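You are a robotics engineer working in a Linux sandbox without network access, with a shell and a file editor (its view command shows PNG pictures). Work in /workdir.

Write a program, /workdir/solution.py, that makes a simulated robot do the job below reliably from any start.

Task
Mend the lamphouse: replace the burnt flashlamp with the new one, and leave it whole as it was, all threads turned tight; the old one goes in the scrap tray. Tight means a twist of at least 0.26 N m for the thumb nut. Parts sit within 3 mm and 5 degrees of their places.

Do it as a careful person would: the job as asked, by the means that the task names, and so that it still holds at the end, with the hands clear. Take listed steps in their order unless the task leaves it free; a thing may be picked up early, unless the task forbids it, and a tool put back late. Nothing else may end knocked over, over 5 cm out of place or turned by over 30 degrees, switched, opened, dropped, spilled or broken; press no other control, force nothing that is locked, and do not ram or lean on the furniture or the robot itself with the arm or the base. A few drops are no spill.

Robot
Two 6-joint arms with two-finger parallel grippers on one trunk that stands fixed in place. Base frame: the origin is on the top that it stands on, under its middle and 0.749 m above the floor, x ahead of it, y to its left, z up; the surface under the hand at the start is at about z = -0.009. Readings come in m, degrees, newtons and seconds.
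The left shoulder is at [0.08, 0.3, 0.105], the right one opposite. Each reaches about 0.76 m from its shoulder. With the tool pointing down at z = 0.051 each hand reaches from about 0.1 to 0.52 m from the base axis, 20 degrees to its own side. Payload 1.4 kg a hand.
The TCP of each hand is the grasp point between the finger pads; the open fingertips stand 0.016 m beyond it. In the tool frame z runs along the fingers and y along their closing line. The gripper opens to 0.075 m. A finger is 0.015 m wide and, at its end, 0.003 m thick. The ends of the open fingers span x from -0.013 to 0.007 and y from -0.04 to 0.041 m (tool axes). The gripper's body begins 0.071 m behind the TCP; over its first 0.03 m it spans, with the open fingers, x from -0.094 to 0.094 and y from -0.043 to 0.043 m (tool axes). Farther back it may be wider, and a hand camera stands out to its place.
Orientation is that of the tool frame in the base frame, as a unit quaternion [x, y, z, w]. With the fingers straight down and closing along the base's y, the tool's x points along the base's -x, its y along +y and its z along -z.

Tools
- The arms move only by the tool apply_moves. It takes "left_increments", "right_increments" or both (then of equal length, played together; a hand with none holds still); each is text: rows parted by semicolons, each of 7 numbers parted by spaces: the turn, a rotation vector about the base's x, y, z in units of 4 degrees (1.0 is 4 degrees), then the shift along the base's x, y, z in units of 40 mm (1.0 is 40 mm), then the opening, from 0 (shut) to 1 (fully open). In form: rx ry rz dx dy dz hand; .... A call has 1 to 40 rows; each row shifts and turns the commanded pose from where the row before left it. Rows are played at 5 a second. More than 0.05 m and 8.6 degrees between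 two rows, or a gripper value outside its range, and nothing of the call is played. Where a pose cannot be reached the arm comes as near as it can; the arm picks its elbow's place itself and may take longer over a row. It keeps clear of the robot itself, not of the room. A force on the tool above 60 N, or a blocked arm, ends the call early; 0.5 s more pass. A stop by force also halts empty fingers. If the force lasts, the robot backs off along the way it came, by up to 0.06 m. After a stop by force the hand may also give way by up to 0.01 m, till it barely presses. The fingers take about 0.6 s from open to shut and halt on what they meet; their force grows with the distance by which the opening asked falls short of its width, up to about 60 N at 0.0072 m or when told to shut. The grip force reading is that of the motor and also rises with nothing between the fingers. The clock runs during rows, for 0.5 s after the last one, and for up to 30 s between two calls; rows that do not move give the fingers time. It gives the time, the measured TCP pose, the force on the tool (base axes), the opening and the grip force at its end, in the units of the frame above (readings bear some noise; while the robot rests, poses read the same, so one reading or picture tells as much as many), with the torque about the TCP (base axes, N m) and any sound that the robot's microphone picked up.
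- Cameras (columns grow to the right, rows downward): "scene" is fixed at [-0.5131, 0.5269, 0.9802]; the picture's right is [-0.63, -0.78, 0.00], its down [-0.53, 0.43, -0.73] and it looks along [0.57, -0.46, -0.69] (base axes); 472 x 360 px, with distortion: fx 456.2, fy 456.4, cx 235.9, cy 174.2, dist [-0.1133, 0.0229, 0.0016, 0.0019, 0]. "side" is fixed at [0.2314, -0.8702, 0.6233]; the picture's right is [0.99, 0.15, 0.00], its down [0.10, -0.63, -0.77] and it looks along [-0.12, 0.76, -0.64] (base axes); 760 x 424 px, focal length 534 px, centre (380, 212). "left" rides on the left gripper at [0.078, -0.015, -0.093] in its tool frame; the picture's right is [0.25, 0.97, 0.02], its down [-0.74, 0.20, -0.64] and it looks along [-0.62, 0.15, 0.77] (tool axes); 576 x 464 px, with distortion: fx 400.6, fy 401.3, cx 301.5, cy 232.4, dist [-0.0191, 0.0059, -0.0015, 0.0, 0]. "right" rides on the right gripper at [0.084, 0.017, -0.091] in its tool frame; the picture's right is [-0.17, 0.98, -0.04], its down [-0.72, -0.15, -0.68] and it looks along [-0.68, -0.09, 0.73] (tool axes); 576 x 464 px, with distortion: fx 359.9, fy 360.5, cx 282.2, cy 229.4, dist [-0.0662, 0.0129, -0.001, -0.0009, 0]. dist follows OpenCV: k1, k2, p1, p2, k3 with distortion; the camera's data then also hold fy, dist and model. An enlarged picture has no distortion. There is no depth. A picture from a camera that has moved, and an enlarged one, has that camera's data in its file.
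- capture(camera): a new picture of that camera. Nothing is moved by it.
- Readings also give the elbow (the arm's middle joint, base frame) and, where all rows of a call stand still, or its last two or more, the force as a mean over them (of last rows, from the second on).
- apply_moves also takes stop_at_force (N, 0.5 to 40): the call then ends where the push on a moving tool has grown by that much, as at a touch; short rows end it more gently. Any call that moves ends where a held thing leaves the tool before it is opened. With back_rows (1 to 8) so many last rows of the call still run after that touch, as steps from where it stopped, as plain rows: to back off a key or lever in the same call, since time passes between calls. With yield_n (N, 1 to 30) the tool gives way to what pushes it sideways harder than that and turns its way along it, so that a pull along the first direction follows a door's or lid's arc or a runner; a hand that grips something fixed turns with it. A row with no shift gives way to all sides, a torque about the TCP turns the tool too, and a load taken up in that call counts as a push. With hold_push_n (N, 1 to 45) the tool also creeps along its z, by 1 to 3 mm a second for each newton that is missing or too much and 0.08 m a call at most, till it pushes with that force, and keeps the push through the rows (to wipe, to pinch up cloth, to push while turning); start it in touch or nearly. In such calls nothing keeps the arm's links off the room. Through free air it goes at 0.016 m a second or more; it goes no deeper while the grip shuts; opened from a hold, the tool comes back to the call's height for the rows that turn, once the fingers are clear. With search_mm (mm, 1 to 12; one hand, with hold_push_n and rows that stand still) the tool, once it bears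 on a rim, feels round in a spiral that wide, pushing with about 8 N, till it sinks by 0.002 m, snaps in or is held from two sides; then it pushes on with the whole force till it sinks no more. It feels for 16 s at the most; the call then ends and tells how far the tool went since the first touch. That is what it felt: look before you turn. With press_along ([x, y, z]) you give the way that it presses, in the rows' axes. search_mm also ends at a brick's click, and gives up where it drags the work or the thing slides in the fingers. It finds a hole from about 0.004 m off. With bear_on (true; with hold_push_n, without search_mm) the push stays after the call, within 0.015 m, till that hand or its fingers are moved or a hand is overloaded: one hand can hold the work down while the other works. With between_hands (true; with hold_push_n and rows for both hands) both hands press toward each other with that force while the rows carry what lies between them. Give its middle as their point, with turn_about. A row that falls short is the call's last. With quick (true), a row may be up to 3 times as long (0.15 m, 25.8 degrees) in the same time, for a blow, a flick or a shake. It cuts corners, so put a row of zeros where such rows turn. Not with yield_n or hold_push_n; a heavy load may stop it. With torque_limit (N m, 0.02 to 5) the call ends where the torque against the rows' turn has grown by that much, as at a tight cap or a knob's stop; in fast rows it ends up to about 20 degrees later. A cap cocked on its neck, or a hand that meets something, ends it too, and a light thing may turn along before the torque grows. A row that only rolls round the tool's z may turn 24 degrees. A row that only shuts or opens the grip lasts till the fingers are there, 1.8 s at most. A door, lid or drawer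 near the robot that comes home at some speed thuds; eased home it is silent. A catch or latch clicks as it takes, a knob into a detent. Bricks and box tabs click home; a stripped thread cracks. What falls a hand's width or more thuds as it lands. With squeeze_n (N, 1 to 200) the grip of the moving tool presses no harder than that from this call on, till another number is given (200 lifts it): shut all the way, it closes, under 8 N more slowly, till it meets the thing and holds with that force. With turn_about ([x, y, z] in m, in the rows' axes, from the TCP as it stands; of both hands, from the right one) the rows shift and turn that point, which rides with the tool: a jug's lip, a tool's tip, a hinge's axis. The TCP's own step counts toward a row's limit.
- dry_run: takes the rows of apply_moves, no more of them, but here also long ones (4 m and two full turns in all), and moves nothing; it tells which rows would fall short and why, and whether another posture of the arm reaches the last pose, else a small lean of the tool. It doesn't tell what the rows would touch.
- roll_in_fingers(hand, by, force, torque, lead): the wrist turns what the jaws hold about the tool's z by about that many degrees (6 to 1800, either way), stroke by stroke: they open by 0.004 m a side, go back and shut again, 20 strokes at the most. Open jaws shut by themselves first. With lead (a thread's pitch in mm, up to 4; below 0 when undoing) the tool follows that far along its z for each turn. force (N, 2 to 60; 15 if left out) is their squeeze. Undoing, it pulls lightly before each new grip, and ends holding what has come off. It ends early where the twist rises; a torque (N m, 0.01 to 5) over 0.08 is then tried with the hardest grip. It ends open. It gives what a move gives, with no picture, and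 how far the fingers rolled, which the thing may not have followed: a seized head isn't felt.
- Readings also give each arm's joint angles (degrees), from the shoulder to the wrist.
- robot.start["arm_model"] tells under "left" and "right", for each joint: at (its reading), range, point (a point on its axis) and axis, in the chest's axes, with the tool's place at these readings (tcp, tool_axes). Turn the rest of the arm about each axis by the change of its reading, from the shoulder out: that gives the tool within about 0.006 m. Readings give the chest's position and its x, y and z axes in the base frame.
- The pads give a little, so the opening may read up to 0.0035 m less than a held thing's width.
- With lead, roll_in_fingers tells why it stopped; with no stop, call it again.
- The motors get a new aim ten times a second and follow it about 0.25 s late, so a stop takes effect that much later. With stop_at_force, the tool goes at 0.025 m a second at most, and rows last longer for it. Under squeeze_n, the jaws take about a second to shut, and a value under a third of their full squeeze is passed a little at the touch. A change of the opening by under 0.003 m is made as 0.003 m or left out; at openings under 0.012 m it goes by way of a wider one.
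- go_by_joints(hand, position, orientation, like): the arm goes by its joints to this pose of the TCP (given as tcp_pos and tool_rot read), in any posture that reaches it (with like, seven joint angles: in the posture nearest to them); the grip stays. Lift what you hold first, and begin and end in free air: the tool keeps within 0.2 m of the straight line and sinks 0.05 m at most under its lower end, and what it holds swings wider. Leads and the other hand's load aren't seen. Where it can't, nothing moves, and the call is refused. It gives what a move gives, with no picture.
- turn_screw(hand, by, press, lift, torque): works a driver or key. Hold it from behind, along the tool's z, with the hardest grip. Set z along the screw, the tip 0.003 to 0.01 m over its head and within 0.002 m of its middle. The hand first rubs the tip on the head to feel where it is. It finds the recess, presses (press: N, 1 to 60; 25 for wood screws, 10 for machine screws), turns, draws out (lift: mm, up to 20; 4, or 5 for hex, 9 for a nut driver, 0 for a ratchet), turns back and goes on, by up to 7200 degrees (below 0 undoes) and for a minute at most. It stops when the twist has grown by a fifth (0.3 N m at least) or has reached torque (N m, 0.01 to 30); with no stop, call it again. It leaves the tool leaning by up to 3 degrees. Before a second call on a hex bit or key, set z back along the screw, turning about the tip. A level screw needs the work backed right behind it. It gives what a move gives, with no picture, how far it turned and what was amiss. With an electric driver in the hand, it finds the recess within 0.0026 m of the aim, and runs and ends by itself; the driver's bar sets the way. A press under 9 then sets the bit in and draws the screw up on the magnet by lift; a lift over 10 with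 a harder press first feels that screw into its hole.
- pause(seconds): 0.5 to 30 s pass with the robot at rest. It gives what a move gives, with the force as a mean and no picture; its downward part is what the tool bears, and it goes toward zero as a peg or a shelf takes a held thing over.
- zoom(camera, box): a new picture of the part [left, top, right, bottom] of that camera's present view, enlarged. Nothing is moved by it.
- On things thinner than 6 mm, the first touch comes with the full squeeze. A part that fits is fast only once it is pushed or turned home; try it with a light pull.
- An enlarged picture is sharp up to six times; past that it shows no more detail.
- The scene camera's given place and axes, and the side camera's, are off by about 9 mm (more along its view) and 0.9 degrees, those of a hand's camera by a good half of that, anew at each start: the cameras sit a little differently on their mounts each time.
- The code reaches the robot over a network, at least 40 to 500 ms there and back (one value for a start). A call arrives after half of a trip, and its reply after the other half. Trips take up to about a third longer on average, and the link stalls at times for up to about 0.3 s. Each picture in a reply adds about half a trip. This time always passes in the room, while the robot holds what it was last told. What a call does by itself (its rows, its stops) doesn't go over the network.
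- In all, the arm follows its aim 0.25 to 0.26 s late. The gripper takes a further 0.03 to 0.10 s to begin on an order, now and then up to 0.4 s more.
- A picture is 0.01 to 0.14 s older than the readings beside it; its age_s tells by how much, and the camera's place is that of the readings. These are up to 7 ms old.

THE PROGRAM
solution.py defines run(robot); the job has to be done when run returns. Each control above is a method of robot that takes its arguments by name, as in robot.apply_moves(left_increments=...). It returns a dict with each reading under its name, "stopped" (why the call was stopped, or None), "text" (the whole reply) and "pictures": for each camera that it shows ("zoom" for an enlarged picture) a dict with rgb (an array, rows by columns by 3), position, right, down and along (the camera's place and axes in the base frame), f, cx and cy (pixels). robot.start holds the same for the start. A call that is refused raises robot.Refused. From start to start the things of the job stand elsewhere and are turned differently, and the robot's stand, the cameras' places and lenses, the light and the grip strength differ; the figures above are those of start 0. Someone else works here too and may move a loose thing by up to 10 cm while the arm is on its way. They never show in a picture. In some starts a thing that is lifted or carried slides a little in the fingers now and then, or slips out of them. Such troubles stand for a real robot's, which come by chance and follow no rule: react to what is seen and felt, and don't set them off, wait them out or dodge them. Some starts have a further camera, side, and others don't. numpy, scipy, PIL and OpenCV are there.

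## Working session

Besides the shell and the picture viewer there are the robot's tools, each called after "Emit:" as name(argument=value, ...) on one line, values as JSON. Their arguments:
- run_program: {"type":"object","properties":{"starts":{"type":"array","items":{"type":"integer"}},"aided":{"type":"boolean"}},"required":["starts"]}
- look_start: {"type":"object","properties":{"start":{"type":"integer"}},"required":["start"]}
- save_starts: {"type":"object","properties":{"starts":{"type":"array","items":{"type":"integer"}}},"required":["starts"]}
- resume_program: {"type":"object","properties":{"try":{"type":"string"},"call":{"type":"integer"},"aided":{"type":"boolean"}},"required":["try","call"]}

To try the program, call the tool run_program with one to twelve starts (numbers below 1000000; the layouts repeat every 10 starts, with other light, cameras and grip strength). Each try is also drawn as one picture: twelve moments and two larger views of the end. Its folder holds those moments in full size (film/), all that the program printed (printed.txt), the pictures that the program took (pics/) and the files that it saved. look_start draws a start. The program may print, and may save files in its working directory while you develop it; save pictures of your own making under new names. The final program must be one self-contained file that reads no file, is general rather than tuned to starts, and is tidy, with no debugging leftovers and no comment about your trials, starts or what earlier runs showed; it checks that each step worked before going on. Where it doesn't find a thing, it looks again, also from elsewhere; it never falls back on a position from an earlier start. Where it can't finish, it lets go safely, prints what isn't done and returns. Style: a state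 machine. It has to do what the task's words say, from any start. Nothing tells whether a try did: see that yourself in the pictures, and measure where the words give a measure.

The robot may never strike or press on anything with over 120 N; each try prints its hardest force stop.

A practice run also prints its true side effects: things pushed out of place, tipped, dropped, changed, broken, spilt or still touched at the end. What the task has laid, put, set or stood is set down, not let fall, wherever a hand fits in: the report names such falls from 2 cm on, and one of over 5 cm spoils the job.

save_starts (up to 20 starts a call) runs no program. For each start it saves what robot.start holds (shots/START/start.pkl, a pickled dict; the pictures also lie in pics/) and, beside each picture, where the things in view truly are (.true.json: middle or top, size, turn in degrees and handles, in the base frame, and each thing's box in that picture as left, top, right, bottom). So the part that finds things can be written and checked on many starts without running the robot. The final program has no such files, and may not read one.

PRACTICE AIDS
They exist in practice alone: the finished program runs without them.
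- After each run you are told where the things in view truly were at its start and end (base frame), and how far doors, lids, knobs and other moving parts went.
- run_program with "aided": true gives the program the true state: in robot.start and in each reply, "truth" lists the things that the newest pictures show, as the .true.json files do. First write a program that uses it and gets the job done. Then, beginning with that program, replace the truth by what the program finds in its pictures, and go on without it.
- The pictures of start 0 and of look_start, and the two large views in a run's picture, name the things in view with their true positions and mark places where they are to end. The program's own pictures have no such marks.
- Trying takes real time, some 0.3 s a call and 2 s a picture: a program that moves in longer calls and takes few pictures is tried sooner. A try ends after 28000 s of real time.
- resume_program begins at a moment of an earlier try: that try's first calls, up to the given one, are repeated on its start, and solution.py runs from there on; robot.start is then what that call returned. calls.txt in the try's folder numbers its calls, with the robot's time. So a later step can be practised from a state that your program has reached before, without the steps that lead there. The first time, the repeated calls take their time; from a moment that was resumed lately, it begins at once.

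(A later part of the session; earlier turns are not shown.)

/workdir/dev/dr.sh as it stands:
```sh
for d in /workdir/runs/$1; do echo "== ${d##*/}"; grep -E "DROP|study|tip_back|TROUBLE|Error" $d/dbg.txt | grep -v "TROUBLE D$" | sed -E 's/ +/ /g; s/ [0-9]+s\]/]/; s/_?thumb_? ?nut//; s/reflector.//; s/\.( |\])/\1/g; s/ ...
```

Emit:
run_program(starts=[50,51,52,53,55,56,57,58,59,60,62,63], aided=true)

```text
start 50: the program ran to its end; ended at 1370 s after 809 calls; force stops 0; side effects: none; picture: runs/026_start50/film.png
truly, at the start (base frame, m): lamphouse body middle [0.197, -0.145, 0.033], turned -71.0 degrees; new flashlamp middle [0.114, 0.125, 0.012], turned 58.0 degrees; reflector hood middle [0.197, -0.145, 0.04], turned -71.0 degrees; clamp plate middle [0.197, -0.145, 0.064], turned -71.0 degrees; thumb nut middle [0.169, -0.062, 0.073], turned 103.0 degrees; thumb nut middle [0.226, -0.227, 0.072], turned -31.0 degrees; scrap top [0.269, -0.371, -0.005], turned -78.0 degrees; scrap tray middle [0.269, -0.371, 0.005], turned -78.0 degrees; leaflet middle [0.379, -0.069, 0.124], turned -81.0 degrees; leaflet middle [0.567, 0.015, 0.124], turned 99.0 degrees; lamp cradle middle [0.114, 0.125, 0.001], turned -122.0 degrees; white flat box left lid wing middle [0.705, 0.168, -0.007], turned to 0.0 degrees (shut 90.0, open 0.0); cage parts tray middle [0.528, 0.611, 0.008], turned -81.0 degrees; white flat box lid flap middle [0.782, 0.275, -0.007], turned to 0.0 degrees (shut 90.0, open 0.0); white flat box lid middle [0.796, 0.179, -0.007], turned to 0.0 degrees (shut 90.0, open 0.0)
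truly, at the end (base frame, m): lamphouse body middle [0.197, -0.145, 0.033], turned -71.0 degrees; new flashlamp middle [0.114, 0.125, 0.012], turned 58.0 degrees; reflector hood middle [0.197, -0.145, 0.04], turned -71.0 degrees; clamp plate middle [0.197, -0.145, 0.064], turned -71.0 degrees; thumb nut middle [0.26, -0.311, 0.008], turned -71.0 degrees; thumb nut middle [0.394, -0.436, -0.001], turned -113.0 degrees; scrap top [0.272, -0.371, -0.005], turned -78.0 degrees; scrap tray middle [0.272, -0.371, 0.005], turned -78.0 degrees; yellow coax plug middle [0.273, -0.747, -0.002], turned -81.0 degrees; yellow coax lead middle [0.174, -0.788, -0.006]; lamp cradle middle [0.114, 0.125, 0.001], turned -122.0 degrees; yellow coax plug middle [0.281, -0.798, -0.002], turned -81.0 degrees; cage parts tray middle [0.528, 0.611, 0.008], turned -81.0 degrees
truly, parts that move: white flat box left lid wing turns from 90 (shut) to 0 (open) degrees: 0 at the start, 0 to 0 on the way, 0 at the end; white flat box lid flap turns from 90 (shut) to 0 (open) degrees: 0 at the start, 0 to 0 on the way, 0 at the end; white flat box lid turns from 90 (shut) to 0 (open) degrees: 0 at the start, 0 to 0 on the way, 0 at the end
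While trying to get ready again: the first thumb nut is nowhere to be seen.
While trying to get ready again: the first thumb nut is nowhere to be seen.
While trying to get ready again: the first thumb nut is nowhere to be seen.
While trying to get ready again: the first thumb nut is nowhere to be seen.
Not done: take off the first thumb nut; lift off the clamp plate; lift off the reflector hood; lay the burnt flashlamp in the scrap tray; fit the new flashlamp; fit the reflector hood; fit the clamp plate; screw on the first thumb nut; screw on the second thumb nut; draw the second thumb nut snug; tighten the first thumb nut; tighten the second thumb nut; try both thumb nuts again; look the work over.
sim 1369.9 calls 809 real 1337 cpu 301

start 51: the program ran to its end; ended at 559 s after 440 calls; force stops 0; side effects: none; picture: runs/026_start51/film.png
truly, at the start (base frame, m): lamphouse body middle [0.182, 0.236, 0.028], turned -112.0 degrees; new flashlamp middle [0.244, 0.429, 0.009], turned 28.0 degrees; reflector hood middle [0.182, 0.236, 0.035], turned -112.0 degrees; clamp plate middle [0.182, 0.236, 0.056], turned -112.0 degrees; thumb nut middle [0.211, 0.309, 0.063], turned -112.0 degrees; thumb nut middle [0.152, 0.163, 0.064], turned 12.0 degrees; scrap top [0.163, -0.085, -0.006], turned -101.0 degrees; leaflet middle [0.378, 0.164, 0.123], turned -102.0 degrees; lamp cradle middle [0.244, 0.428, 0.0], turned -152.0 degrees; leaflet middle [0.584, 0.177, 0.123], turned 78.0 degrees; white tray middle [0.669, -0.435, 0.004], turned 78.0 degrees; scrap tray middle [0.163, -0.085, 0.004], turned -101.0 degrees; grating case middle [0.742, -0.183, 0.004], turned 161.0 degrees; yellow coax plug middle [0.04, -0.433, -0.002], turned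 -102.0 degrees; white flat box left front ear middle [0.69, -0.039, -0.008], turned to -0.0 degrees (shut 90.0, open 0.0); yellow coax plug middle [0.029, -0.483, -0.002], turned -102.0 degrees
truly, at the end (base frame, m): lamphouse body middle [0.182, 0.236, 0.028], turned -112.0 degrees; new flashlamp middle [0.244, 0.429, 0.009], turned 28.0 degrees; reflector hood middle [0.174, 0.074, 0.004], turned 148.0 degrees; clamp plate middle [0.407, 0.502, -0.001], turned -163.0 degrees; thumb nut middle [0.399, 0.553, -0.002], turned 83.0 degrees; thumb nut middle [0.408, 0.442, -0.002], turned -25.0 degrees; burnt flashlamp middle [0.229, 0.181, 0.014], turned 166.0 degrees; scrap top [0.163, -0.085, -0.006], turned -101.0 degrees; lamp cradle middle [0.244, 0.428, 0.0], turned -152.0 degrees; yellow coax plug middle [0.04, -0.433, -0.002], turned -102.0 degrees; yellow coax plug middle [0.029, -0.483, -0.002], turned -102.0 degrees; yellow coax lead middle [-0.067, -0.437, -0.007]; leaflet middle [0.378, 0.164, 0.123], turned -102.0 degrees; scrap tray middle [0.163, -0.085, 0.004], turned -101.0 degrees
truly, parts that move: white flat box left front ear turns from 90 (shut) to 0 (open) degrees: -0 at the start, -0 to -0 on the way, -0 at the end; white flat box left lid wing turns from 90 (shut) to 0 (open) degrees: 0 at the start, 0 to 0 on the way, 0 at the end
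While trying to lay the burnt flashlamp in the scrap tray: no hand can bring the burnt flashlamp there.
While trying to lay the burnt flashlamp in the scrap tray: no hand can bring the burnt flashlamp there.
While trying to lay the burnt flashlamp in the scrap tray: no hand can bring the burnt flashlamp there.
While trying to lay the burnt flashlamp in the scrap tray: no hand can bring the burnt flashlamp there.
Not done: lay the burnt flashlamp in the scrap tray; fit the new flashlamp; fit the reflector hood; fit the clamp plate; screw on the first thumb nut; screw on the second thumb nut; draw the second thumb nut snug; tighten the first thumb nut; tighten the second thumb nut; try both thumb nuts again; look the work over.
sim 558.7 calls 440 real 623 cpu 32

start 52: the program ran to its end; ended at 1533 s after 1114 calls; force stops 0; side effects: none; picture: runs/026_start52/film.png
truly, at the start (base frame, m): lamphouse body middle [0.153, 0.0, 0.036], turned -82.0 degrees; new flashlamp middle [0.186, 0.252, 0.015], turned 129.0 degrees; reflector hood middle [0.153, 0.0, 0.044], turned -82.0 degrees; clamp plate middle [0.153, 0.0, 0.068], turned -82.0 degrees; thumb nut middle [0.14, 0.089, 0.078], turned -164.0 degrees; thumb nut middle [0.166, -0.088, 0.077], turned 45.0 degrees; scrap top [0.239, -0.321, -0.002], turned -78.0 degrees; lamp cradle middle [0.187, 0.252, 0.004], turned -51.0 degrees; scrap tray middle [0.239, -0.321, 0.007], turned -78.0 degrees; leaflet middle [0.353, -0.034, 0.127], turned -81.0 degrees; leaflet middle [0.541, 0.052, 0.127], turned 99.0 degrees; yellow coax plug middle [0.252, -0.712, 0.001], turned -81.0 degrees; cage parts tray middle [0.443, 0.607, 0.012], turned -112.0 degrees; yellow coax plug middle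 [0.26, -0.763, 0.001], turned -81.0 degrees; white flat box left lid wing middle [0.677, 0.206, -0.005], turned to 0.0 degrees (shut 90.0, open 0.0); yellow coax lead middle [0.154, -0.754, -0.003]
truly, at the end (base frame, m): lamphouse body middle [0.152, 0.0, 0.036], turned -82.0 degrees; new flashlamp middle [0.152, 0.0, 0.044], turned 98.0 degrees; reflector hood middle [0.359, -0.343, 0.022], turned -176.0 degrees; clamp plate middle [0.293, 0.289, 0.003], turned -34.0 degrees; thumb nut middle [0.336, 0.392, 0.002], turned 33.0 degrees; thumb nut middle [0.181, -0.178, 0.002], turned 55.0 degrees; burnt flashlamp middle [0.238, -0.323, 0.004], turned -77.0 degrees; scrap top [0.233, -0.322, -0.002], turned -77.0 degrees; scrap tray middle [0.233, -0.322, 0.007], turned -77.0 degrees; lamp cradle middle [0.187, 0.252, 0.004], turned -51.0 degrees; yellow coax plug middle [0.252, -0.712, 0.001], turned -81.0 degrees; yellow coax lead middle [0.154, -0.754, -0.003]; cage parts tray middle [0.443, 0.607, 0.012], turned -112.0 degrees; yellow coax plug middle [0.26, -0.763, 0.001], turned -81.0 degrees; cage plate middle [0.089, 0.856, 0.0], turned -77.0 degrees; cage plate middle [0.183, 0.871, 0.0], turned -87.0 degrees
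truly, parts that move: white flat box left lid wing turns from 90 (shut) to 0 (open) degrees: 0 at the start, 0 to 0 on the way, 0 at the end; white flat box lid turns from 90 (shut) to 0 (open) degrees: 0 at the start, 0 to 0 on the way, 0 at the end; white flat box left front ear turns from 90 (shut) to 0 (open) degrees: -0 at the start, -0 to -0 on the way, -0 at the end
While trying to fit the reflector hood: the right hand was stopped: stopped in row 6 (right hand): the held thing left the tool; the commanded pose is now the measured one.
While trying to get ready again: the reflector hood is nowhere to be seen.
While trying to get ready again: the reflector hood is nowhere to be seen.
While trying to get ready again: the reflector hood is nowhere to be seen.
While trying to get ready again: the reflector hood is nowhere to be seen.
While trying to free the hands: the reflector hood is nowhere to be seen.
While trying to free the hands: the reflector hood is nowhere to be seen.
Not done: fit the reflector hood; fit the clamp plate; screw on the first thumb nut; screw on the second thumb nut; draw the second thumb nut snug; tighten the first thumb nut; tighten the second thumb nut; try both thumb nuts again; look the work over.
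sim 1532.8 calls 1114 real 1366 cpu 152

start 53: the program ran to its end; ended at 1559 s after 891 calls; force stops 0; side effects: none; picture: runs/026_start53/film.png
truly, at the start (base frame, m): lamphouse body middle [0.16, 0.123, 0.04], turned -100.0 degrees; new flashlamp middle [0.212, 0.374, 0.018], turned 72.0 degrees; reflector hood middle [0.16, 0.123, 0.048], turned -100.0 degrees; clamp plate middle [0.16, 0.123, 0.073], turned -100.0 degrees; thumb nut middle [0.175, 0.213, 0.082], turned 171.0 degrees; thumb nut middle [0.145, 0.033, 0.08], turned -100.0 degrees; scrap top [0.18, -0.135, 0.0], turned -96.0 degrees; lamp cradle middle [0.213, 0.374, 0.007], turned -108.0 degrees; leaflet middle [0.389, 0.102, 0.129], turned -101.0 degrees; scrap tray middle [0.18, -0.135, 0.01], turned -96.0 degrees; leaflet middle [0.595, 0.117, 0.129], turned 79.0 degrees; white flat box left front ear middle [0.703, -0.098, -0.002], turned to -0.0 degrees (shut 90.0, open 0.0); white tray middle [0.67, -0.544, 0.011], turned 52.0 degrees; grating case middle [0.774, -0.256, 0.011], turned -160.0 degrees; yellow coax plug middle [0.057, -0.498, 0.003], turned -101.0 degrees; white flat box inner wall middle [0.792, -0.174, -0.002], turned to 0.0 degrees (shut 90.0, open 0.0)
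truly, at the end (base frame, m): lamphouse body middle [0.16, 0.123, 0.04], turned -100.0 degrees; new flashlamp middle [0.16, 0.124, 0.048], turned -100.0 degrees; reflector hood middle [0.16, 0.123, 0.048], turned -99.0 degrees; clamp plate middle [0.16, 0.123, 0.073], turned -100.0 degrees; thumb nut middle [0.175, 0.214, 0.081], turned 81.0 degrees; thumb nut middle [0.145, 0.033, 0.081], turned -80.0 degrees; burnt flashlamp middle [0.18, -0.133, 0.007], turned -96.0 degrees; scrap top [0.18, -0.135, 0.0], turned -96.0 degrees; yellow coax plug middle [0.057, -0.498, 0.003], turned -101.0 degrees; yellow coax plug middle [0.047, -0.549, 0.003], turned -101.0 degrees; scrap tray middle [0.18, -0.135, 0.01], turned -96.0 degrees; leaflet middle [0.389, 0.102, 0.129], turned -101.0 degrees; yellow coax lead middle [-0.05, -0.503, -0.001]; lamp cradle middle [0.212, 0.374, 0.007], turned -108.0 degrees
truly, parts that move: white flat box left front ear turns from 90 (shut) to 0 (open) degrees: -0 at the start, -0 to -0 on the way, -0 at the end; white flat box inner wall turns from 90 (shut) to 0 (open) degrees: 0 at the start, 0 to 0 on the way, 0 at the end; white flat box left lid wing turns from 90 (shut) to 0 (open) degrees: 0 at the start, 0 to 0 on the way, 0 at the end
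While trying to screw on the first thumb nut: the left hand can't reach.
sim 1557.7 calls 891 real 1558 cpu 116

start 55: the program ran to its end; ended at 828 s after 657 calls; force stops 0; side effects: none; picture: runs/026_start55/film.png
truly, at the start (base frame, m): lamphouse body middle [0.186, 0.088, 0.034], turned -91.0 degrees; new flashlamp middle [0.187, 0.361, 0.015], turned 99.0 degrees; reflector hood middle [0.186, 0.088, 0.041], turned -91.0 degrees; clamp plate middle [0.186, 0.089, 0.063], turned -91.0 degrees; thumb nut middle [0.188, 0.169, 0.069], turned -91.0 degrees; thumb nut middle [0.185, 0.008, 0.07], turned 151.0 degrees; scrap top [0.206, -0.189, 0.0], turned -92.0 degrees; lamp cradle middle [0.187, 0.361, 0.005], turned -81.0 degrees; scrap tray middle [0.206, -0.189, 0.01], turned -92.0 degrees; leaflet middle [0.378, 0.084, 0.128], turned -92.0 degrees; leaflet middle [0.579, 0.13, 0.128], turned 88.0 degrees; yellow coax plug middle [0.144, -0.561, 0.003], turned -92.0 degrees; white flat box left front ear middle [0.72, -0.065, -0.003], turned to -0.0 degrees (shut 90.0, open 0.0); white tray middle [0.765, -0.458, 0.011], turned 88.0 degrees; yellow coax plug middle [0.142, -0.613, 0.003], turned -92.0 degrees
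truly, at the end (base frame, m): lamphouse body middle [0.186, 0.089, 0.034], turned -91.0 degrees; new flashlamp middle [0.187, 0.361, 0.015], turned 99.0 degrees; reflector hood middle [0.185, 0.089, 0.041], turned -91.0 degrees; clamp plate middle [0.21, 0.138, 0.061], turned -2.0 degrees; thumb nut middle [0.455, 0.374, 0.003], turned 60.0 degrees; thumb nut middle [0.206, 0.238, 0.003], turned -102.0 degrees; scrap top [0.206, -0.189, 0.0], turned -92.0 degrees; yellow coax plug middle [0.144, -0.561, 0.003], turned -92.0 degrees; lamp cradle middle [0.187, 0.361, 0.005], turned -81.0 degrees; yellow coax plug middle [0.142, -0.613, 0.003], turned -92.0 degrees; yellow coax lead middle [0.04, -0.583, -0.002]; scrap tray middle [0.206, -0.189, 0.01], turned -92.0 degrees; leaflet middle [0.379, 0.084, 0.128], turned -93.0 degrees
truly, parts that move: white flat box left front ear turns from 90 (shut) to 0 (open) degrees: -0 at the start, -0 to -0 on the way, -0 at the end; white flat box lid flap turns from 90 (shut) to 0 (open) degrees: 0 at the start, 0 to 0 on the way, 0 at the end
While trying to get ready again: the clamp plate is nowhere to be seen.
While trying to get ready again: the clamp plate is nowhere to be seen.
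While trying to get ready again: the clamp plate is nowhere to be seen.
While trying to get ready again: the clamp plate is nowhere to be seen.
While trying to free the hands: the clamp plate is nowhere to be seen.
While trying to free the hands: the clamp plate is nowhere to be seen.
Not done: lift off the clamp plate; lift off the reflector hood; lay the burnt flashlamp in the scrap tray; fit the new flashlamp; fit the reflector hood; fit the clamp plate; screw on the first thumb nut; screw on the second thumb nut; draw the second thumb nut snug; tighten the first thumb nut; tighten the second thumb nut; try both thumb nuts again; look the work over.
sim 827.6 calls 657 real 809 cpu 75

start 56: the program ran to its end; ended at 1134 s after 846 calls; force stops 0; side effects: none; picture: runs/026_start56/film.png
truly, at the start (base frame, m): lamphouse body middle [0.231, 0.127, 0.038], turned -105.0 degrees; new flashlamp middle [0.25, 0.413, 0.016], turned 79.0 degrees; reflector hood middle [0.231, 0.127, 0.046], turned -105.0 degrees; clamp plate middle [0.231, 0.127, 0.071], turned -105.0 degrees; thumb nut middle [0.254, 0.215, 0.078], turned -105.0 degrees; thumb nut middle [0.208, 0.039, 0.079], turned -126.0 degrees; scrap top [0.189, -0.157, -0.001], turned -94.0 degrees; lamp cradle middle [0.251, 0.412, 0.006], turned -101.0 degrees; leaflet middle [0.395, 0.089, 0.127], turned -101.0 degrees; scrap tray middle [0.189, -0.157, 0.009], turned -94.0 degrees; leaflet middle [0.6, 0.105, 0.127], turned 79.0 degrees; white flat box left front ear middle [0.71, -0.109, -0.004], turned to -0.0 degrees (shut 90.0, open 0.0); grating case middle [0.783, -0.252, 0.008], turned 172.0 degrees; white tray middle [0.742, -0.517, 0.011], turned 112.0 degrees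; white flat box inner wall middle [0.799, -0.185, -0.004], turned to 0.0 degrees (shut 90.0, open 0.0); white flat box wall top middle [0.805, -0.157, -0.004], turned to -0.0 degrees (shut 90.0, open 0.0)
truly, at the end (base frame, m): 
truly, parts that move: white flat box left front ear turns from 90 (shut) to 0 (open) degrees: -0 at the start, -0 to -0 on the way, -0 at the end; white flat box inner wall turns from 90 (shut) to 0 (open) degrees: 0 at the start, 0 to 0 on the way, 0 at the end; white flat box wall top turns from 90 (shut) to 0 (open) degrees: -0 at the start, -0 to -0 on the way, -0 at the end
While trying to get ready again: the new flashlamp is nowhere to be seen.
While trying to get ready again: the new flashlamp is nowhere to be seen.
While trying to get ready again: the new flashlamp is nowhere to be seen.
While trying to fit the new flashlamp: no hand can bring the new flashlamp there.
Not done: fit the new flashlamp; fit the reflector hood; fit the clamp plate; screw on the first thumb nut; screw on the second thumb nut; draw the second thumb nut snug; tighten the first thumb nut; tighten the second thumb nut; try both thumb nuts again; look the work over.
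sim 1133.8 calls 846 real 1023 cpu 93

start 57: the program ran to its end; ended at 938 s after 681 calls; force stops 0; side effects: none; picture: runs/026_start57/film.png
truly, at the start (base frame, m): lamphouse body middle [0.135, 0.062, 0.032], turned -102.0 degrees; new flashlamp middle [0.196, 0.397, 0.011], turned 110.0 degrees; reflector hood middle [0.135, 0.062, 0.04], turned -102.0 degrees; clamp plate middle [0.135, 0.062, 0.064], turned -102.0 degrees; thumb nut middle [0.154, 0.147, 0.071], turned -102.0 degrees; thumb nut middle [0.116, -0.024, 0.072], turned 102.0 degrees; scrap top [0.207, -0.234, -0.005], turned -93.0 degrees; lamp cradle middle [0.196, 0.396, 0.001], turned -70.0 degrees; scrap tray middle [0.207, -0.234, 0.005], turned -93.0 degrees; leaflet middle [0.373, 0.061, 0.123], turned -91.0 degrees; leaflet middle [0.573, 0.112, 0.123], turned 89.0 degrees; yellow coax plug middle [0.155, -0.59, -0.002], turned -91.0 degrees; white flat box left front ear middle [0.718, -0.079, -0.008], turned to -0.0 degrees (shut 90.0, open 0.0); white tray middle [0.773, -0.471, 0.007], turned 89.0 degrees; grating case middle [0.814, -0.25, 0.005], turned 125.0 degrees; yellow coax plug middle [0.154, -0.642, -0.002], turned -91.0 degrees
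truly, at the end (base frame, m): lamphouse body middle [0.135, 0.062, 0.032], turned -102.0 degrees; new flashlamp middle [0.196, 0.397, 0.011], turned 110.0 degrees; reflector hood middle [0.134, 0.061, 0.04], turned -102.0 degrees; clamp plate middle [0.214, 0.123, 0.012], turned 73.0 degrees; thumb nut middle [0.298, 0.359, -0.001], turned -54.0 degrees; thumb nut middle [0.228, 0.253, -0.001], turned 14.0 degrees; scrap top [0.207, -0.234, -0.005], turned -93.0 degrees; lamp cradle middle [0.196, 0.396, 0.001], turned -70.0 degrees; yellow coax plug middle [0.155, -0.59, -0.002], turned -91.0 degrees; yellow coax plug middle [0.154, -0.642, -0.002], turned -91.0 degrees; yellow coax lead middle [0.051, -0.614, -0.007]; scrap tray middle [0.207, -0.234, 0.005], turned -93.0 degrees
truly, parts that move: white flat box left front ear turns from 90 (shut) to 0 (open) degrees: -0 at the start, -0 to -0 on the way, -0 at the end
While trying to get ready again: the clamp plate is nowhere to be seen.
While trying to get ready again: the clamp plate is nowhere to be seen.
While trying to get ready again: the clamp plate is nowhere to be seen.
While trying to get ready again: the clamp plate is nowhere to be seen.
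While trying to free the hands: the clamp plate is nowhere to be seen.
While trying to free the hands: the clamp plate is nowhere to be seen.
Not done: lift off the clamp plate; lift off the reflector hood; lay the burnt flashlamp in the scrap tray; fit the new flashlamp; fit the reflector hood; fit the clamp plate; screw on the first thumb nut; screw on the second thumb nut; draw the second thumb nut snug; tighten the first thumb nut; tighten the second thumb nut; try both thumb nuts again; look the work over.
sim 937.5 calls 681 real 893 cpu 79

start 58: the program ran to its end; ended at 1994 s after 1255 calls; force stops 0; side effects: none; picture: runs/026_start58/film.png
truly, at the start (base frame, m): lamphouse body middle [0.207, 0.04, 0.037], turned -103.0 degrees; new flashlamp middle [0.285, 0.358, 0.017], turned 132.0 degrees; reflector hood middle [0.207, 0.04, 0.044], turned -103.0 degrees; clamp plate middle [0.207, 0.04, 0.067], turned -103.0 degrees; thumb nut middle [0.226, 0.122, 0.076], turned 125.0 degrees; thumb nut middle [0.187, -0.042, 0.075], turned 174.0 degrees; scrap top [0.198, -0.227, 0.001], turned -91.0 degrees; lamp cradle middle [0.285, 0.358, 0.007], turned -48.0 degrees; scrap tray middle [0.198, -0.227, 0.011], turned -91.0 degrees; leaflet middle [0.381, 0.045, 0.13], turned -96.0 degrees; leaflet middle [0.584, 0.08, 0.13], turned 84.0 degrees; white flat box left front ear middle [0.713, -0.124, -0.002], turned to -0.0 degrees (shut 90.0, open 0.0); grating case middle [0.807, -0.316, 0.01], turned 129.0 degrees; yellow coax plug middle [0.109, -0.585, 0.004], turned -96.0 degrees; white flat box inner wall middle [0.809, -0.191, -0.002], turned to 0.0 degrees (shut 90.0, open 0.0); white flat box left side middle [0.724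, -0.017, -0.002], turned to -0.0 degrees (shut 90.0, open 0.0)
truly, at the end (base frame, m): lamphouse body middle [0.206, 0.04, 0.037], turned -103.0 degrees; new flashlamp middle [0.206, 0.04, 0.044], turned 77.0 degrees; reflector hood middle [0.212, 0.213, 0.017], turned -93.0 degrees; clamp plate middle [0.389, 0.36, 0.006], turned -36.0 degrees; thumb nut middle [0.423, 0.417, 0.005], turned -103.0 degrees; thumb nut middle [0.255, 0.336, 0.007], turned 109.0 degrees; burnt flashlamp middle [0.197, -0.227, 0.007], turned -91.0 degrees; scrap top [0.196, -0.227, 0.001], turned -91.0 degrees; yellow coax plug middle [0.109, -0.585, 0.004], turned -96.0 degrees; lamp cradle middle [0.285, 0.359, 0.007], turned -48.0 degrees; yellow coax plug middle [0.104, -0.636, 0.004], turned -96.0 degrees; yellow coax lead middle [0.003, -0.6, 0.0]; scrap tray middle [0.196, -0.227, 0.011], turned -91.0 degrees
truly, parts that move: white flat box left front ear turns from 90 (shut) to 0 (open) degrees: -0 at the start, -0 to -0 on the way, -0 at the end; white flat box inner wall turns from 90 (shut) to 0 (open) degrees: 0 at the start, 0 to 0 on the way, 0 at the end; white flat box left side turns from 90 (shut) to 0 (open) degrees: -0 at the start, -0 to -0 on the way, -0 at the end; white flat box wall top turns from 90 (shut) to 0 (open) degrees: -0 at the start, -0 to -0 on the way, -0 at the end
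While trying to get ready again: the reflector hood is nowhere to be seen.
While trying to get ready again: the reflector hood is nowhere to be seen.
While trying to get ready again: the reflector hood is nowhere to be seen.
While trying to get ready again: the reflector hood is nowhere to be seen.
While trying to free the hands: the reflector hood is nowhere to be seen.
While trying to free the hands: the reflector hood is nowhere to be seen.
Not done: fit the reflector hood; fit the clamp plate; screw on the first thumb nut; screw on the second thumb nut; draw the second thumb nut snug; tighten the first thumb nut; tighten the second thumb nut; try both thumb nuts again; look the work over.
sim 1993.5 calls 1255 real 1664 cpu 178

start 59: the program ran to its end; ended at 799 s after 612 calls; force stops 0; side effects: none; picture: runs/026_start59/film.png
truly, at the start (base frame, m): lamphouse body middle [0.236, 0.177, 0.037], turned -107.0 degrees; new flashlamp middle [0.23, 0.421, 0.015], turned 56.0 degrees; reflector hood middle [0.236, 0.177, 0.045], turned -107.0 degrees; clamp plate middle [0.236, 0.177, 0.07], turned -107.0 degrees; thumb nut middle [0.262, 0.264, 0.078], turned 35.0 degrees; thumb nut middle [0.209, 0.09, 0.078], turned 35.0 degrees; scrap top [0.168, -0.105, -0.002], turned -105.0 degrees; lamp cradle middle [0.23, 0.421, 0.005], turned -124.0 degrees; leaflet middle [0.395, 0.125, 0.127], turned -105.0 degrees; scrap tray middle [0.168, -0.105, 0.007], turned -105.0 degrees; white tray middle [0.627, -0.511, 0.008], turned 103.0 degrees; leaflet middle [0.601, 0.127, 0.127], turned 75.0 degrees; grating case middle [0.732, -0.283, 0.008], turned 138.0 degrees; white flat box left front ear middle [0.696, -0.094, -0.005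], turned to -0.0 degrees (shut 90.0, open 0.0); yellow coax plug middle [0.027, -0.455, 0.001], turned -105.0 degrees; white flat box inner wall middle [0.78, -0.175, -0.005], turned to 0.0 degrees (shut 90.0, open 0.0)
truly, at the end (base frame, m): lamphouse body middle [0.236, 0.177, 0.037], turned -107.0 degrees; new flashlamp middle [0.23, 0.421, 0.015], turned 56.0 degrees; reflector hood middle [0.236, 0.177, 0.045], turned -107.0 degrees; clamp plate middle [0.341, 0.29, 0.021], turned -103.0 degrees; thumb nut middle [0.332, 0.481, 0.002], turned -55.0 degrees; thumb nut middle [0.275, 0.346, 0.002], turned 64.0 degrees; scrap top [0.168, -0.105, -0.002], turned -105.0 degrees; lamp cradle middle [0.23, 0.421, 0.005], turned -124.0 degrees; yellow coax plug middle [0.027, -0.455, 0.001], turned -105.0 degrees; yellow coax plug middle [0.014, -0.505, 0.001], turned -105.0 degrees; yellow coax lead middle [-0.08, -0.453, -0.003]; scrap tray middle [0.168, -0.105, 0.007], turned -105.0 degrees; leaflet middle [0.395, 0.125, 0.127], turned -105.0 degrees
truly, parts that move: white flat box left front ear turns from 90 (shut) to 0 (open) degrees: -0 at the start, -0 to -0 on the way, -0 at the end; white flat box inner wall turns from 90 (shut) to 0 (open) degrees: 0 at the start, 0 to 0 on the way, 0 at the end
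While trying to get ready again: the clamp plate is nowhere to be seen.
While trying to get ready again: the clamp plate is nowhere to be seen.
While trying to get ready again: the clamp plate is nowhere to be seen.
While trying to get ready again: the clamp plate is nowhere to be seen.
While trying to free the hands: the clamp plate is nowhere to be seen.
While trying to free the hands: the clamp plate is nowhere to be seen.
Not done: lift off the clamp plate; lift off the reflector hood; lay the burnt flashlamp in the scrap tray; fit the new flashlamp; fit the reflector hood; fit the clamp plate; screw on the first thumb nut; screw on the second thumb nut; draw the second thumb nut snug; tighten the first thumb nut; tighten the second thumb nut; try both thumb nuts again; look the work over.
sim 798.6 calls 612 real 769 cpu 69

start 60: the program ran to its end; ended at 686 s after 430 calls; force stops 0; side effects: wj flash old is still touched; picture: runs/026_start60/film.png
truly, at the start (base frame, m): lamphouse body middle [0.197, -0.145, 0.033], turned -71.0 degrees; new flashlamp middle [0.114, 0.125, 0.012], turned 58.0 degrees; reflector hood middle [0.197, -0.145, 0.04], turned -71.0 degrees; clamp plate middle [0.197, -0.145, 0.064], turned -71.0 degrees; thumb nut middle [0.169, -0.062, 0.073], turned 103.0 degrees; thumb nut middle [0.226, -0.227, 0.072], turned -31.0 degrees; scrap top [0.269, -0.371, -0.005], turned -78.0 degrees; scrap tray middle [0.269, -0.371, 0.005], turned -78.0 degrees; leaflet middle [0.379, -0.069, 0.124], turned -81.0 degrees; leaflet middle [0.567, 0.015, 0.124], turned 99.0 degrees; lamp cradle middle [0.114, 0.125, 0.001], turned -122.0 degrees; white flat box left lid wing middle [0.705, 0.168, -0.007],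 turned to 0.0 degrees (shut 90.0, open 0.0); cage parts tray middle [0.528, 0.611, 0.008], turned -81.0 degrees; white flat box lid flap middle [0.782, 0.275, -0.007], turned to 0.0 degrees (shut 90.0, open 0.0); white flat box left back ear middle [0.711, 0.062, -0.007], turned to 0.0 degrees (shut 90.0, open 0.0); white flat box lid middle [0.796, 0.179, -0.007], turned to 0.0 degrees (shut 90.0, open 0.0)
truly, at the end (base frame, m): lamphouse body middle [0.197, -0.145, 0.033], turned -71.0 degrees; new flashlamp middle [0.114, 0.125, 0.012], turned 58.0 degrees; reflector hood middle [0.414, -0.377, 0.006], turned 159.0 degrees; clamp plate middle [0.187, 0.092, 0.0], turned -112.0 degrees; thumb nut middle [0.228, 0.01, -0.001], turned -22.0 degrees; thumb nut middle [0.376, -0.444, -0.001], turned 141.0 degrees; burnt flashlamp middle [0.16, -0.47, 0.151], turned 120.0 degrees; scrap top [0.271, -0.376, -0.005], turned -78.0 degrees; scrap tray middle [0.271, -0.376, 0.005], turned -78.0 degrees; yellow coax plug middle [0.273, -0.747, -0.002], turned -81.0 degrees; yellow coax lead middle [0.174, -0.788, -0.006]; lamp cradle middle [0.114, 0.125, 0.001], turned -122.0 degrees; yellow coax plug middle [0.281, -0.798, -0.002], turned -81.0 degrees; cage plate middle [0.122, 0.822, -0.003], turned -77.0 degrees; cage plate middle [0.216, 0.837, -0.003], turned -87.0 degrees; cage parts tray middle [0.528, 0.611, 0.008], turned -81.0 degrees
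truly, parts that move: white flat box left lid wing turns from 90 (shut) to 0 (open) degrees: 0 at the start, 0 to 0 on the way, 0 at the end; white flat box lid flap turns from 90 (shut) to 0 (open) degrees: 0 at the start, 0 to 0 on the way, 0 at the end; white flat box left back ear turns from 90 (shut) to 0 (open) degrees: 0 at the start, 0 to 0 on the way, 0 at the end; white flat box lid turns from 90 (shut) to 0 (open) degrees: 0 at the start, 0 to 0 on the way, 0 at the end; white flat box left front ear turns from 90 (shut) to 0 (open) degrees: -0 at the start, -0 to -0 on the way, -0 at the end
While trying to lay the burnt flashlamp in the scrap tray: the burnt flashlamp came down on something.
While trying to get ready again: the burnt flashlamp came down on something.
While trying to get ready again: the burnt flashlamp came down on something.
While trying to get ready again: the burnt flashlamp came down on something.
While trying to free the hands: the burnt flashlamp came down on something.
While trying to free the hands: the burnt flashlamp came down on something.
Not done: lay the burnt flashlamp in the scrap tray; fit the new flashlamp; fit the reflector hood; fit the clamp plate; screw on the first thumb nut; screw on the second thumb nut; draw the second thumb nut snug; tighten the first thumb nut; tighten the second thumb nut; try both thumb nuts again; look the work over.
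sim 686.1 calls 430 real 742 cpu 42

start 62: the program ran to its end; ended at 688 s after 458 calls; force stops 0; side effects: none; picture: runs/026_start62/film.png
truly, at the start (base frame, m): lamphouse body middle [0.153, 0.0, 0.036], turned -82.0 degrees; new flashlamp middle [0.186, 0.252, 0.015], turned 129.0 degrees; reflector hood middle [0.153, 0.0, 0.044], turned -82.0 degrees; clamp plate middle [0.153, 0.0, 0.068], turned -82.0 degrees; thumb nut middle [0.14, 0.089, 0.078], turned -164.0 degrees; thumb nut middle [0.166, -0.088, 0.077], turned 45.0 degrees; scrap top [0.239, -0.321, -0.002], turned -78.0 degrees; lamp cradle middle [0.187, 0.252, 0.004], turned -51.0 degrees; scrap tray middle [0.239, -0.321, 0.007], turned -78.0 degrees; leaflet middle [0.353, -0.034, 0.127], turned -81.0 degrees; leaflet middle [0.541, 0.052, 0.127], turned 99.0 degrees; cage parts tray middle [0.443, 0.607, 0.012], turned -112.0 degrees; white flat box left lid wing middle [0.677, 0.206, -0.005], turned to 0.0 degrees (shut 90.0, open 0.0); yellow coax lead middle [0.154, -0.754, -0.003]
truly, at the end (base frame, m): lamphouse body middle [0.152, 0.0, 0.036], turned -82.0 degrees; new flashlamp middle [0.152, -0.001, 0.044], turned 98.0 degrees; reflector hood middle [0.244, -0.118, 0.009], turned -77.0 degrees; clamp plate middle [0.296, 0.286, 0.003], turned -31.0 degrees; thumb nut middle [0.336, 0.344, 0.002], turned 73.0 degrees; thumb nut middle [0.159, -0.172, 0.002], turned 72.0 degrees; burnt flashlamp middle [0.238, -0.321, 0.004], turned -78.0 degrees; scrap top [0.239, -0.321, -0.002], turned -78.0 degrees; scrap tray middle [0.239, -0.321, 0.007], turned -78.0 degrees; lamp cradle middle [0.186, 0.252, 0.004], turned -51.0 degrees; yellow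 coax plug middle [0.252, -0.712, 0.001], turned -81.0 degrees; yellow coax lead middle [0.154, -0.754, -0.003]; yellow coax plug middle [0.26, -0.763, 0.001], turned -81.0 degrees; cage parts tray middle [0.443, 0.607, 0.012], turned -112.0 degrees; cage plate middle [0.183, 0.871, 0.0], turned -87.0 degrees
truly, parts that move: white flat box left lid wing turns from 90 (shut) to 0 (open) degrees: 0 at the start, 0 to 0 on the way, 0 at the end
While trying to lift off the reflector hood: the right hand was stopped: stopped in row 13 (right hand): the held thing left the tool; the commanded pose is now the measured one.
While trying to fit the reflector hood: no hand can bring the reflector hood there.
While trying to fit the reflector hood: no hand can bring the reflector hood there.
While trying to fit the reflector hood: no hand can bring the reflector hood there.
While trying to fit the reflector hood: no hand can bring the reflector hood there.
While trying to fit the reflector hood: no hand can bring the reflector hood there.
Not done: fit the reflector hood; fit the clamp plate; screw on the first thumb nut; screw on the second thumb nut; draw the second thumb nut snug; tighten the first thumb nut; tighten the second thumb nut; try both thumb nuts again; look the work over.
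sim 687.6 calls 458 real 710 cpu 57

start 63: the program ran to its end; ended at 1390 s after 994 calls; force stops 0; side effects: none; picture: runs/026_start63/film.png
truly, at the start (base frame, m): lamphouse body middle [0.16, 0.123, 0.04], turned -100.0 degrees; new flashlamp middle [0.212, 0.374, 0.018], turned 72.0 degrees; reflector hood middle [0.16, 0.123, 0.048], turned -100.0 degrees; clamp plate middle [0.16, 0.123, 0.073], turned -100.0 degrees; thumb nut middle [0.175, 0.213, 0.082], turned 171.0 degrees; thumb nut middle [0.145, 0.033, 0.08], turned -100.0 degrees; scrap top [0.18, -0.135, 0.0], turned -96.0 degrees; lamp cradle middle [0.213, 0.374, 0.007], turned -108.0 degrees; leaflet middle [0.389, 0.102, 0.129], turned -101.0 degrees; scrap tray middle [0.18, -0.135, 0.01], turned -96.0 degrees; leaflet middle [0.595, 0.117, 0.129], turned 79.0 degrees; white flat box left front ear middle [0.703, -0.098, -0.002], turned to -0.0 degrees (shut 90.0, open 0.0); white tray middle [0.67, -0.544, 0.011], turned 52.0 degrees; grating case middle [0.774, -0.256, 0.011], turned -160.0 degrees; yellow coax plug middle [0.057, -0.498, 0.003], turned -101.0 degrees; white flat box inner wall middle [0.792, -0.174, -0.002], turned to 0.0 degrees (shut 90.0, open 0.0)
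truly, at the end (base frame, m): lamphouse body middle [0.158, 0.125, 0.04], turned -100.0 degrees; new flashlamp middle [0.158, 0.124, 0.048], turned -100.0 degrees; reflector hood middle [0.159, 0.124, 0.048], turned -100.0 degrees; clamp plate middle [0.159, 0.124, 0.073], turned -100.0 degrees; thumb nut middle [0.174, 0.215, 0.082], turned 124.0 degrees; thumb nut middle [0.143, 0.034, 0.081], turned 96.0 degrees; burnt flashlamp middle [0.179, -0.134, 0.007], turned -96.0 degrees; scrap top [0.174, -0.134, 0.0], turned -96.0 degrees; yellow coax plug middle [0.057, -0.498, 0.003], turned -101.0 degrees; yellow coax plug middle [0.047, -0.549, 0.003], turned -101.0 degrees; scrap tray middle [0.174, -0.134, 0.01], turned -96.0 degrees; leaflet middle [0.389, 0.102, 0.129], turned -101.0 degrees; yellow coax lead middle [-0.05, -0.503, -0.001]; lamp cradle middle [0.213, 0.374, 0.007], turned -108.0 degrees
truly, parts that move: white flat box left front ear turns from 90 (shut) to 0 (open) degrees: -0 at the start, -0 to -0 on the way, -0 at the end; white flat box inner wall turns from 90 (shut) to 0 (open) degrees: 0 at the start, 0 to 0 on the way, 0 at the end; white flat box wall top turns from 90 (shut) to 0 (open) degrees: -0 at the start, -0 to -0 on the way, -0 at the end; white flat box front wall turns from 90 (shut) to 0 (open) degrees: -0 at the start, -0 to -0 on the way, -0 at the end; white flat box left side turns from 90 (shut) to 0 (open) degrees: -0 at the start, -0 to -0 on the way, -0 at the end
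While trying to fit the reflector hood: the reflector hood is nowhere to be seen.
sim 1389.9 calls 994 real 1379 cpu 99
```

```bash
cd /workdir; cp builds/final_v1.py solution.py; bash dev/dr.sh '026*' | sed -E 's/\[[0-9]+\] study . [a-z_]+ -> False[^;]*;/./g' | cut -c1-600
```

```text
== 026_start50
[219] DROP first  [295 -350 171];......[344] TROUBLE the first  is nowhere to be seen;.....[473] TROUBLE the first  is nowhere to be seen;......[615] TROUBLE the first  is nowhere to be seen;.....[743] TROUBLE the first  is nowhere to be seen;..[806] study R first -> True tilt 0 TRUE tilt 0 d [-11 -6 3];
== 026_start51
[35] study L lamphouse -> True tilt 0 TRUE tilt 0 d [-3 -3 -2];[61] study L lamp_cradle -> True tilt 0 TRUE tilt 0 d [-5 -6 1];[417] DROP burnt flashlamp [193 195 85];[428] study L burnt_flashlamp -> True tilt 0 TRUE tilt 118 d [-33 -11 -15];[429] TROUBLE no hand can bring the burnt flashlamp there;[431] TROUBLE no hand can bring the burnt flashlamp there;[433] TROUBLE no hand can bring the burnt flashlamp there;[435] TROUBLE no hand can bring the burnt flashlamp there;
== 026_start52
[256] DROP first  [221 236 86];.[291] study L first -> True tilt 180 TRUE tilt 180 d [7 2 2];[482] TROUBLE the right hand was stopped: stopped in row 6 (right hand): the held thing le;....[581] TROUBLE the hood is nowhere to be seen;...[687] TROUBLE the hood is nowhere to be seen;....[802] TROUBLE the hood is nowhere to be seen;...[902] TROUBLE the hood is nowhere to be seen;...[996] TROUBLE the hood is nowhere to be seen;....[1111] TROUBLE the hood is nowhere to be seen;
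== 026_start53
[52] study L lamp_cradle -> True tilt 0 TRUE tilt 0 d [4 -0 1];[194] DROP second  [318 360 79];.[229] study L second -> True tilt 0 TRUE tilt 0 d [6 0 -0];[572] DROP first  [223 230 115];..[614] study L first -> True tilt 180 TRUE tilt 180 d [7 1 0];[615] tip_back first;[643] TROUBLE the left hand can't reach;[646] tip_back first;[694] study L first -> True tilt 0 TRUE tilt 0 d [3 1 0];
== 026_start55
[280] DROP clamp plate [203 157 130];.[340] TROUBLE the clamp plate is nowhere to be seen;[404] TROUBLE the clamp plate is nowhere to be seen;[468] TROUBLE the clamp plate is nowhere to be seen;[526] TROUBLE the clamp plate is nowhere to be seen;[590] TROUBLE the clamp plate is nowhere to be seen;[654] TROUBLE the clamp plate is nowhere to be seen;
== 026_start56
[154] DROP second  [274 325 115];[171] study L second -> True tilt 0 at [280 355 2];[399] DROP new flashlamp [260 206 128];........[515] TROUBLE the new flashlamp is nowhere to be seen;........[653] TROUBLE the new flashlamp is nowhere to be seen;.......[778] TROUBLE the new flashlamp is nowhere to be seen;..[841] study R new_flashlamp -> True tilt 0 at [-67 -31 -0];[841] TROUBLE no hand can bring the new flashlamp there;
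== 026_start57
[47] study L lamp_cradle -> True tilt 0 TRUE tilt 0 d [8 3 0];[304] DROP clamp plate [221 180 154];.[364] TROUBLE the clamp plate is nowhere to be seen;[425] TROUBLE the clamp plate is nowhere to be seen;[486] TROUBLE the clamp plate is nowhere to be seen;[550] TROUBLE the clamp plate is nowhere to be seen;[614] TROUBLE the clamp plate is nowhere to be seen;[678] TROUBLE the clamp plate is nowhere to be seen;
== 026_start58
[34] study L lamphouse -> True tilt 0 TRUE tilt 0 d [-4 3 1];[180] DROP second  [256 203 116];.[214] study L second -> True tilt 41 TRUE tilt 40 d [-9 9 3];[462] DROP hood [210 211 132];.....[577] TROUBLE the hood is nowhere to be seen;......[716] TROUBLE the hood is nowhere to be seen;......[861] TROUBLE the hood is nowhere to be seen;.....[988] TROUBLE the hood is nowhere to be seen;......[1125] TROUBLE the hood is nowhere to be seen;.....[1252] TROUBLE the hood is nowhere to be seen;
== 026_start59
[256] DROP clamp plate [293 296 121];.[316] TROUBLE the clamp plate is nowhere to be seen;[377] TROUBLE the clamp plate is nowhere to be seen;[432] TROUBLE the clamp plate is nowhere to be seen;[493] TROUBLE the clamp plate is nowhere to be seen;[551] TROUBLE the clamp plate is nowhere to be seen;[609] TROUBLE the clamp plate is nowhere to be seen;
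== 026_start60
[327] DROP burnt flashlamp [271 -262 104];[343] study R burnt_flashlamp -> True tilt 0 TRUE tilt 128 d [-3 -6 -13];[378] TROUBLE the burnt flashlamp came down on something;[388] TROUBLE the burnt flashlamp came down on something;[398] TROUBLE the burnt flashlamp came down on something;[408] TROUBLE the burnt flashlamp came down on something;[418] TROUBLE the burnt flashlamp came down on something;[427] TROUBLE the burnt flashlamp came down on something;
== 026_start62
[176] DROP second  [163 -175 54];[195] study R second -> True tilt 0 TRUE tilt 0 d [1 -3 3];[323] TROUBLE the right hand was stopped: stopped in row 13 (right hand): the held thing l;.[355] study R hood -> True tilt 0 TRUE tilt 0 d [-1 -2 2];[444] TROUBLE no hand can bring the hood there;[447] TROUBLE no hand can bring the hood there;[449] TROUBLE no hand can bring the hood there;[451] TROUBLE no hand can bring the hood there;[453] TROUBLE no hand can bring the hood there;
== 026_start63
[317] DROP hood [256 110 94];.[347] study L hood -> True tilt 0 TRUE tilt 0 d [25 -1 2];..[525] TROUBLE the hood is nowhere to be seen;...[640] study L hood -> True tilt 0 TRUE tilt 0 d [5 2 3];[656] DROP hood [238 160 107];.[690] study L hood -> True tilt 0 TRUE tilt 0 d [6 1 3];
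```

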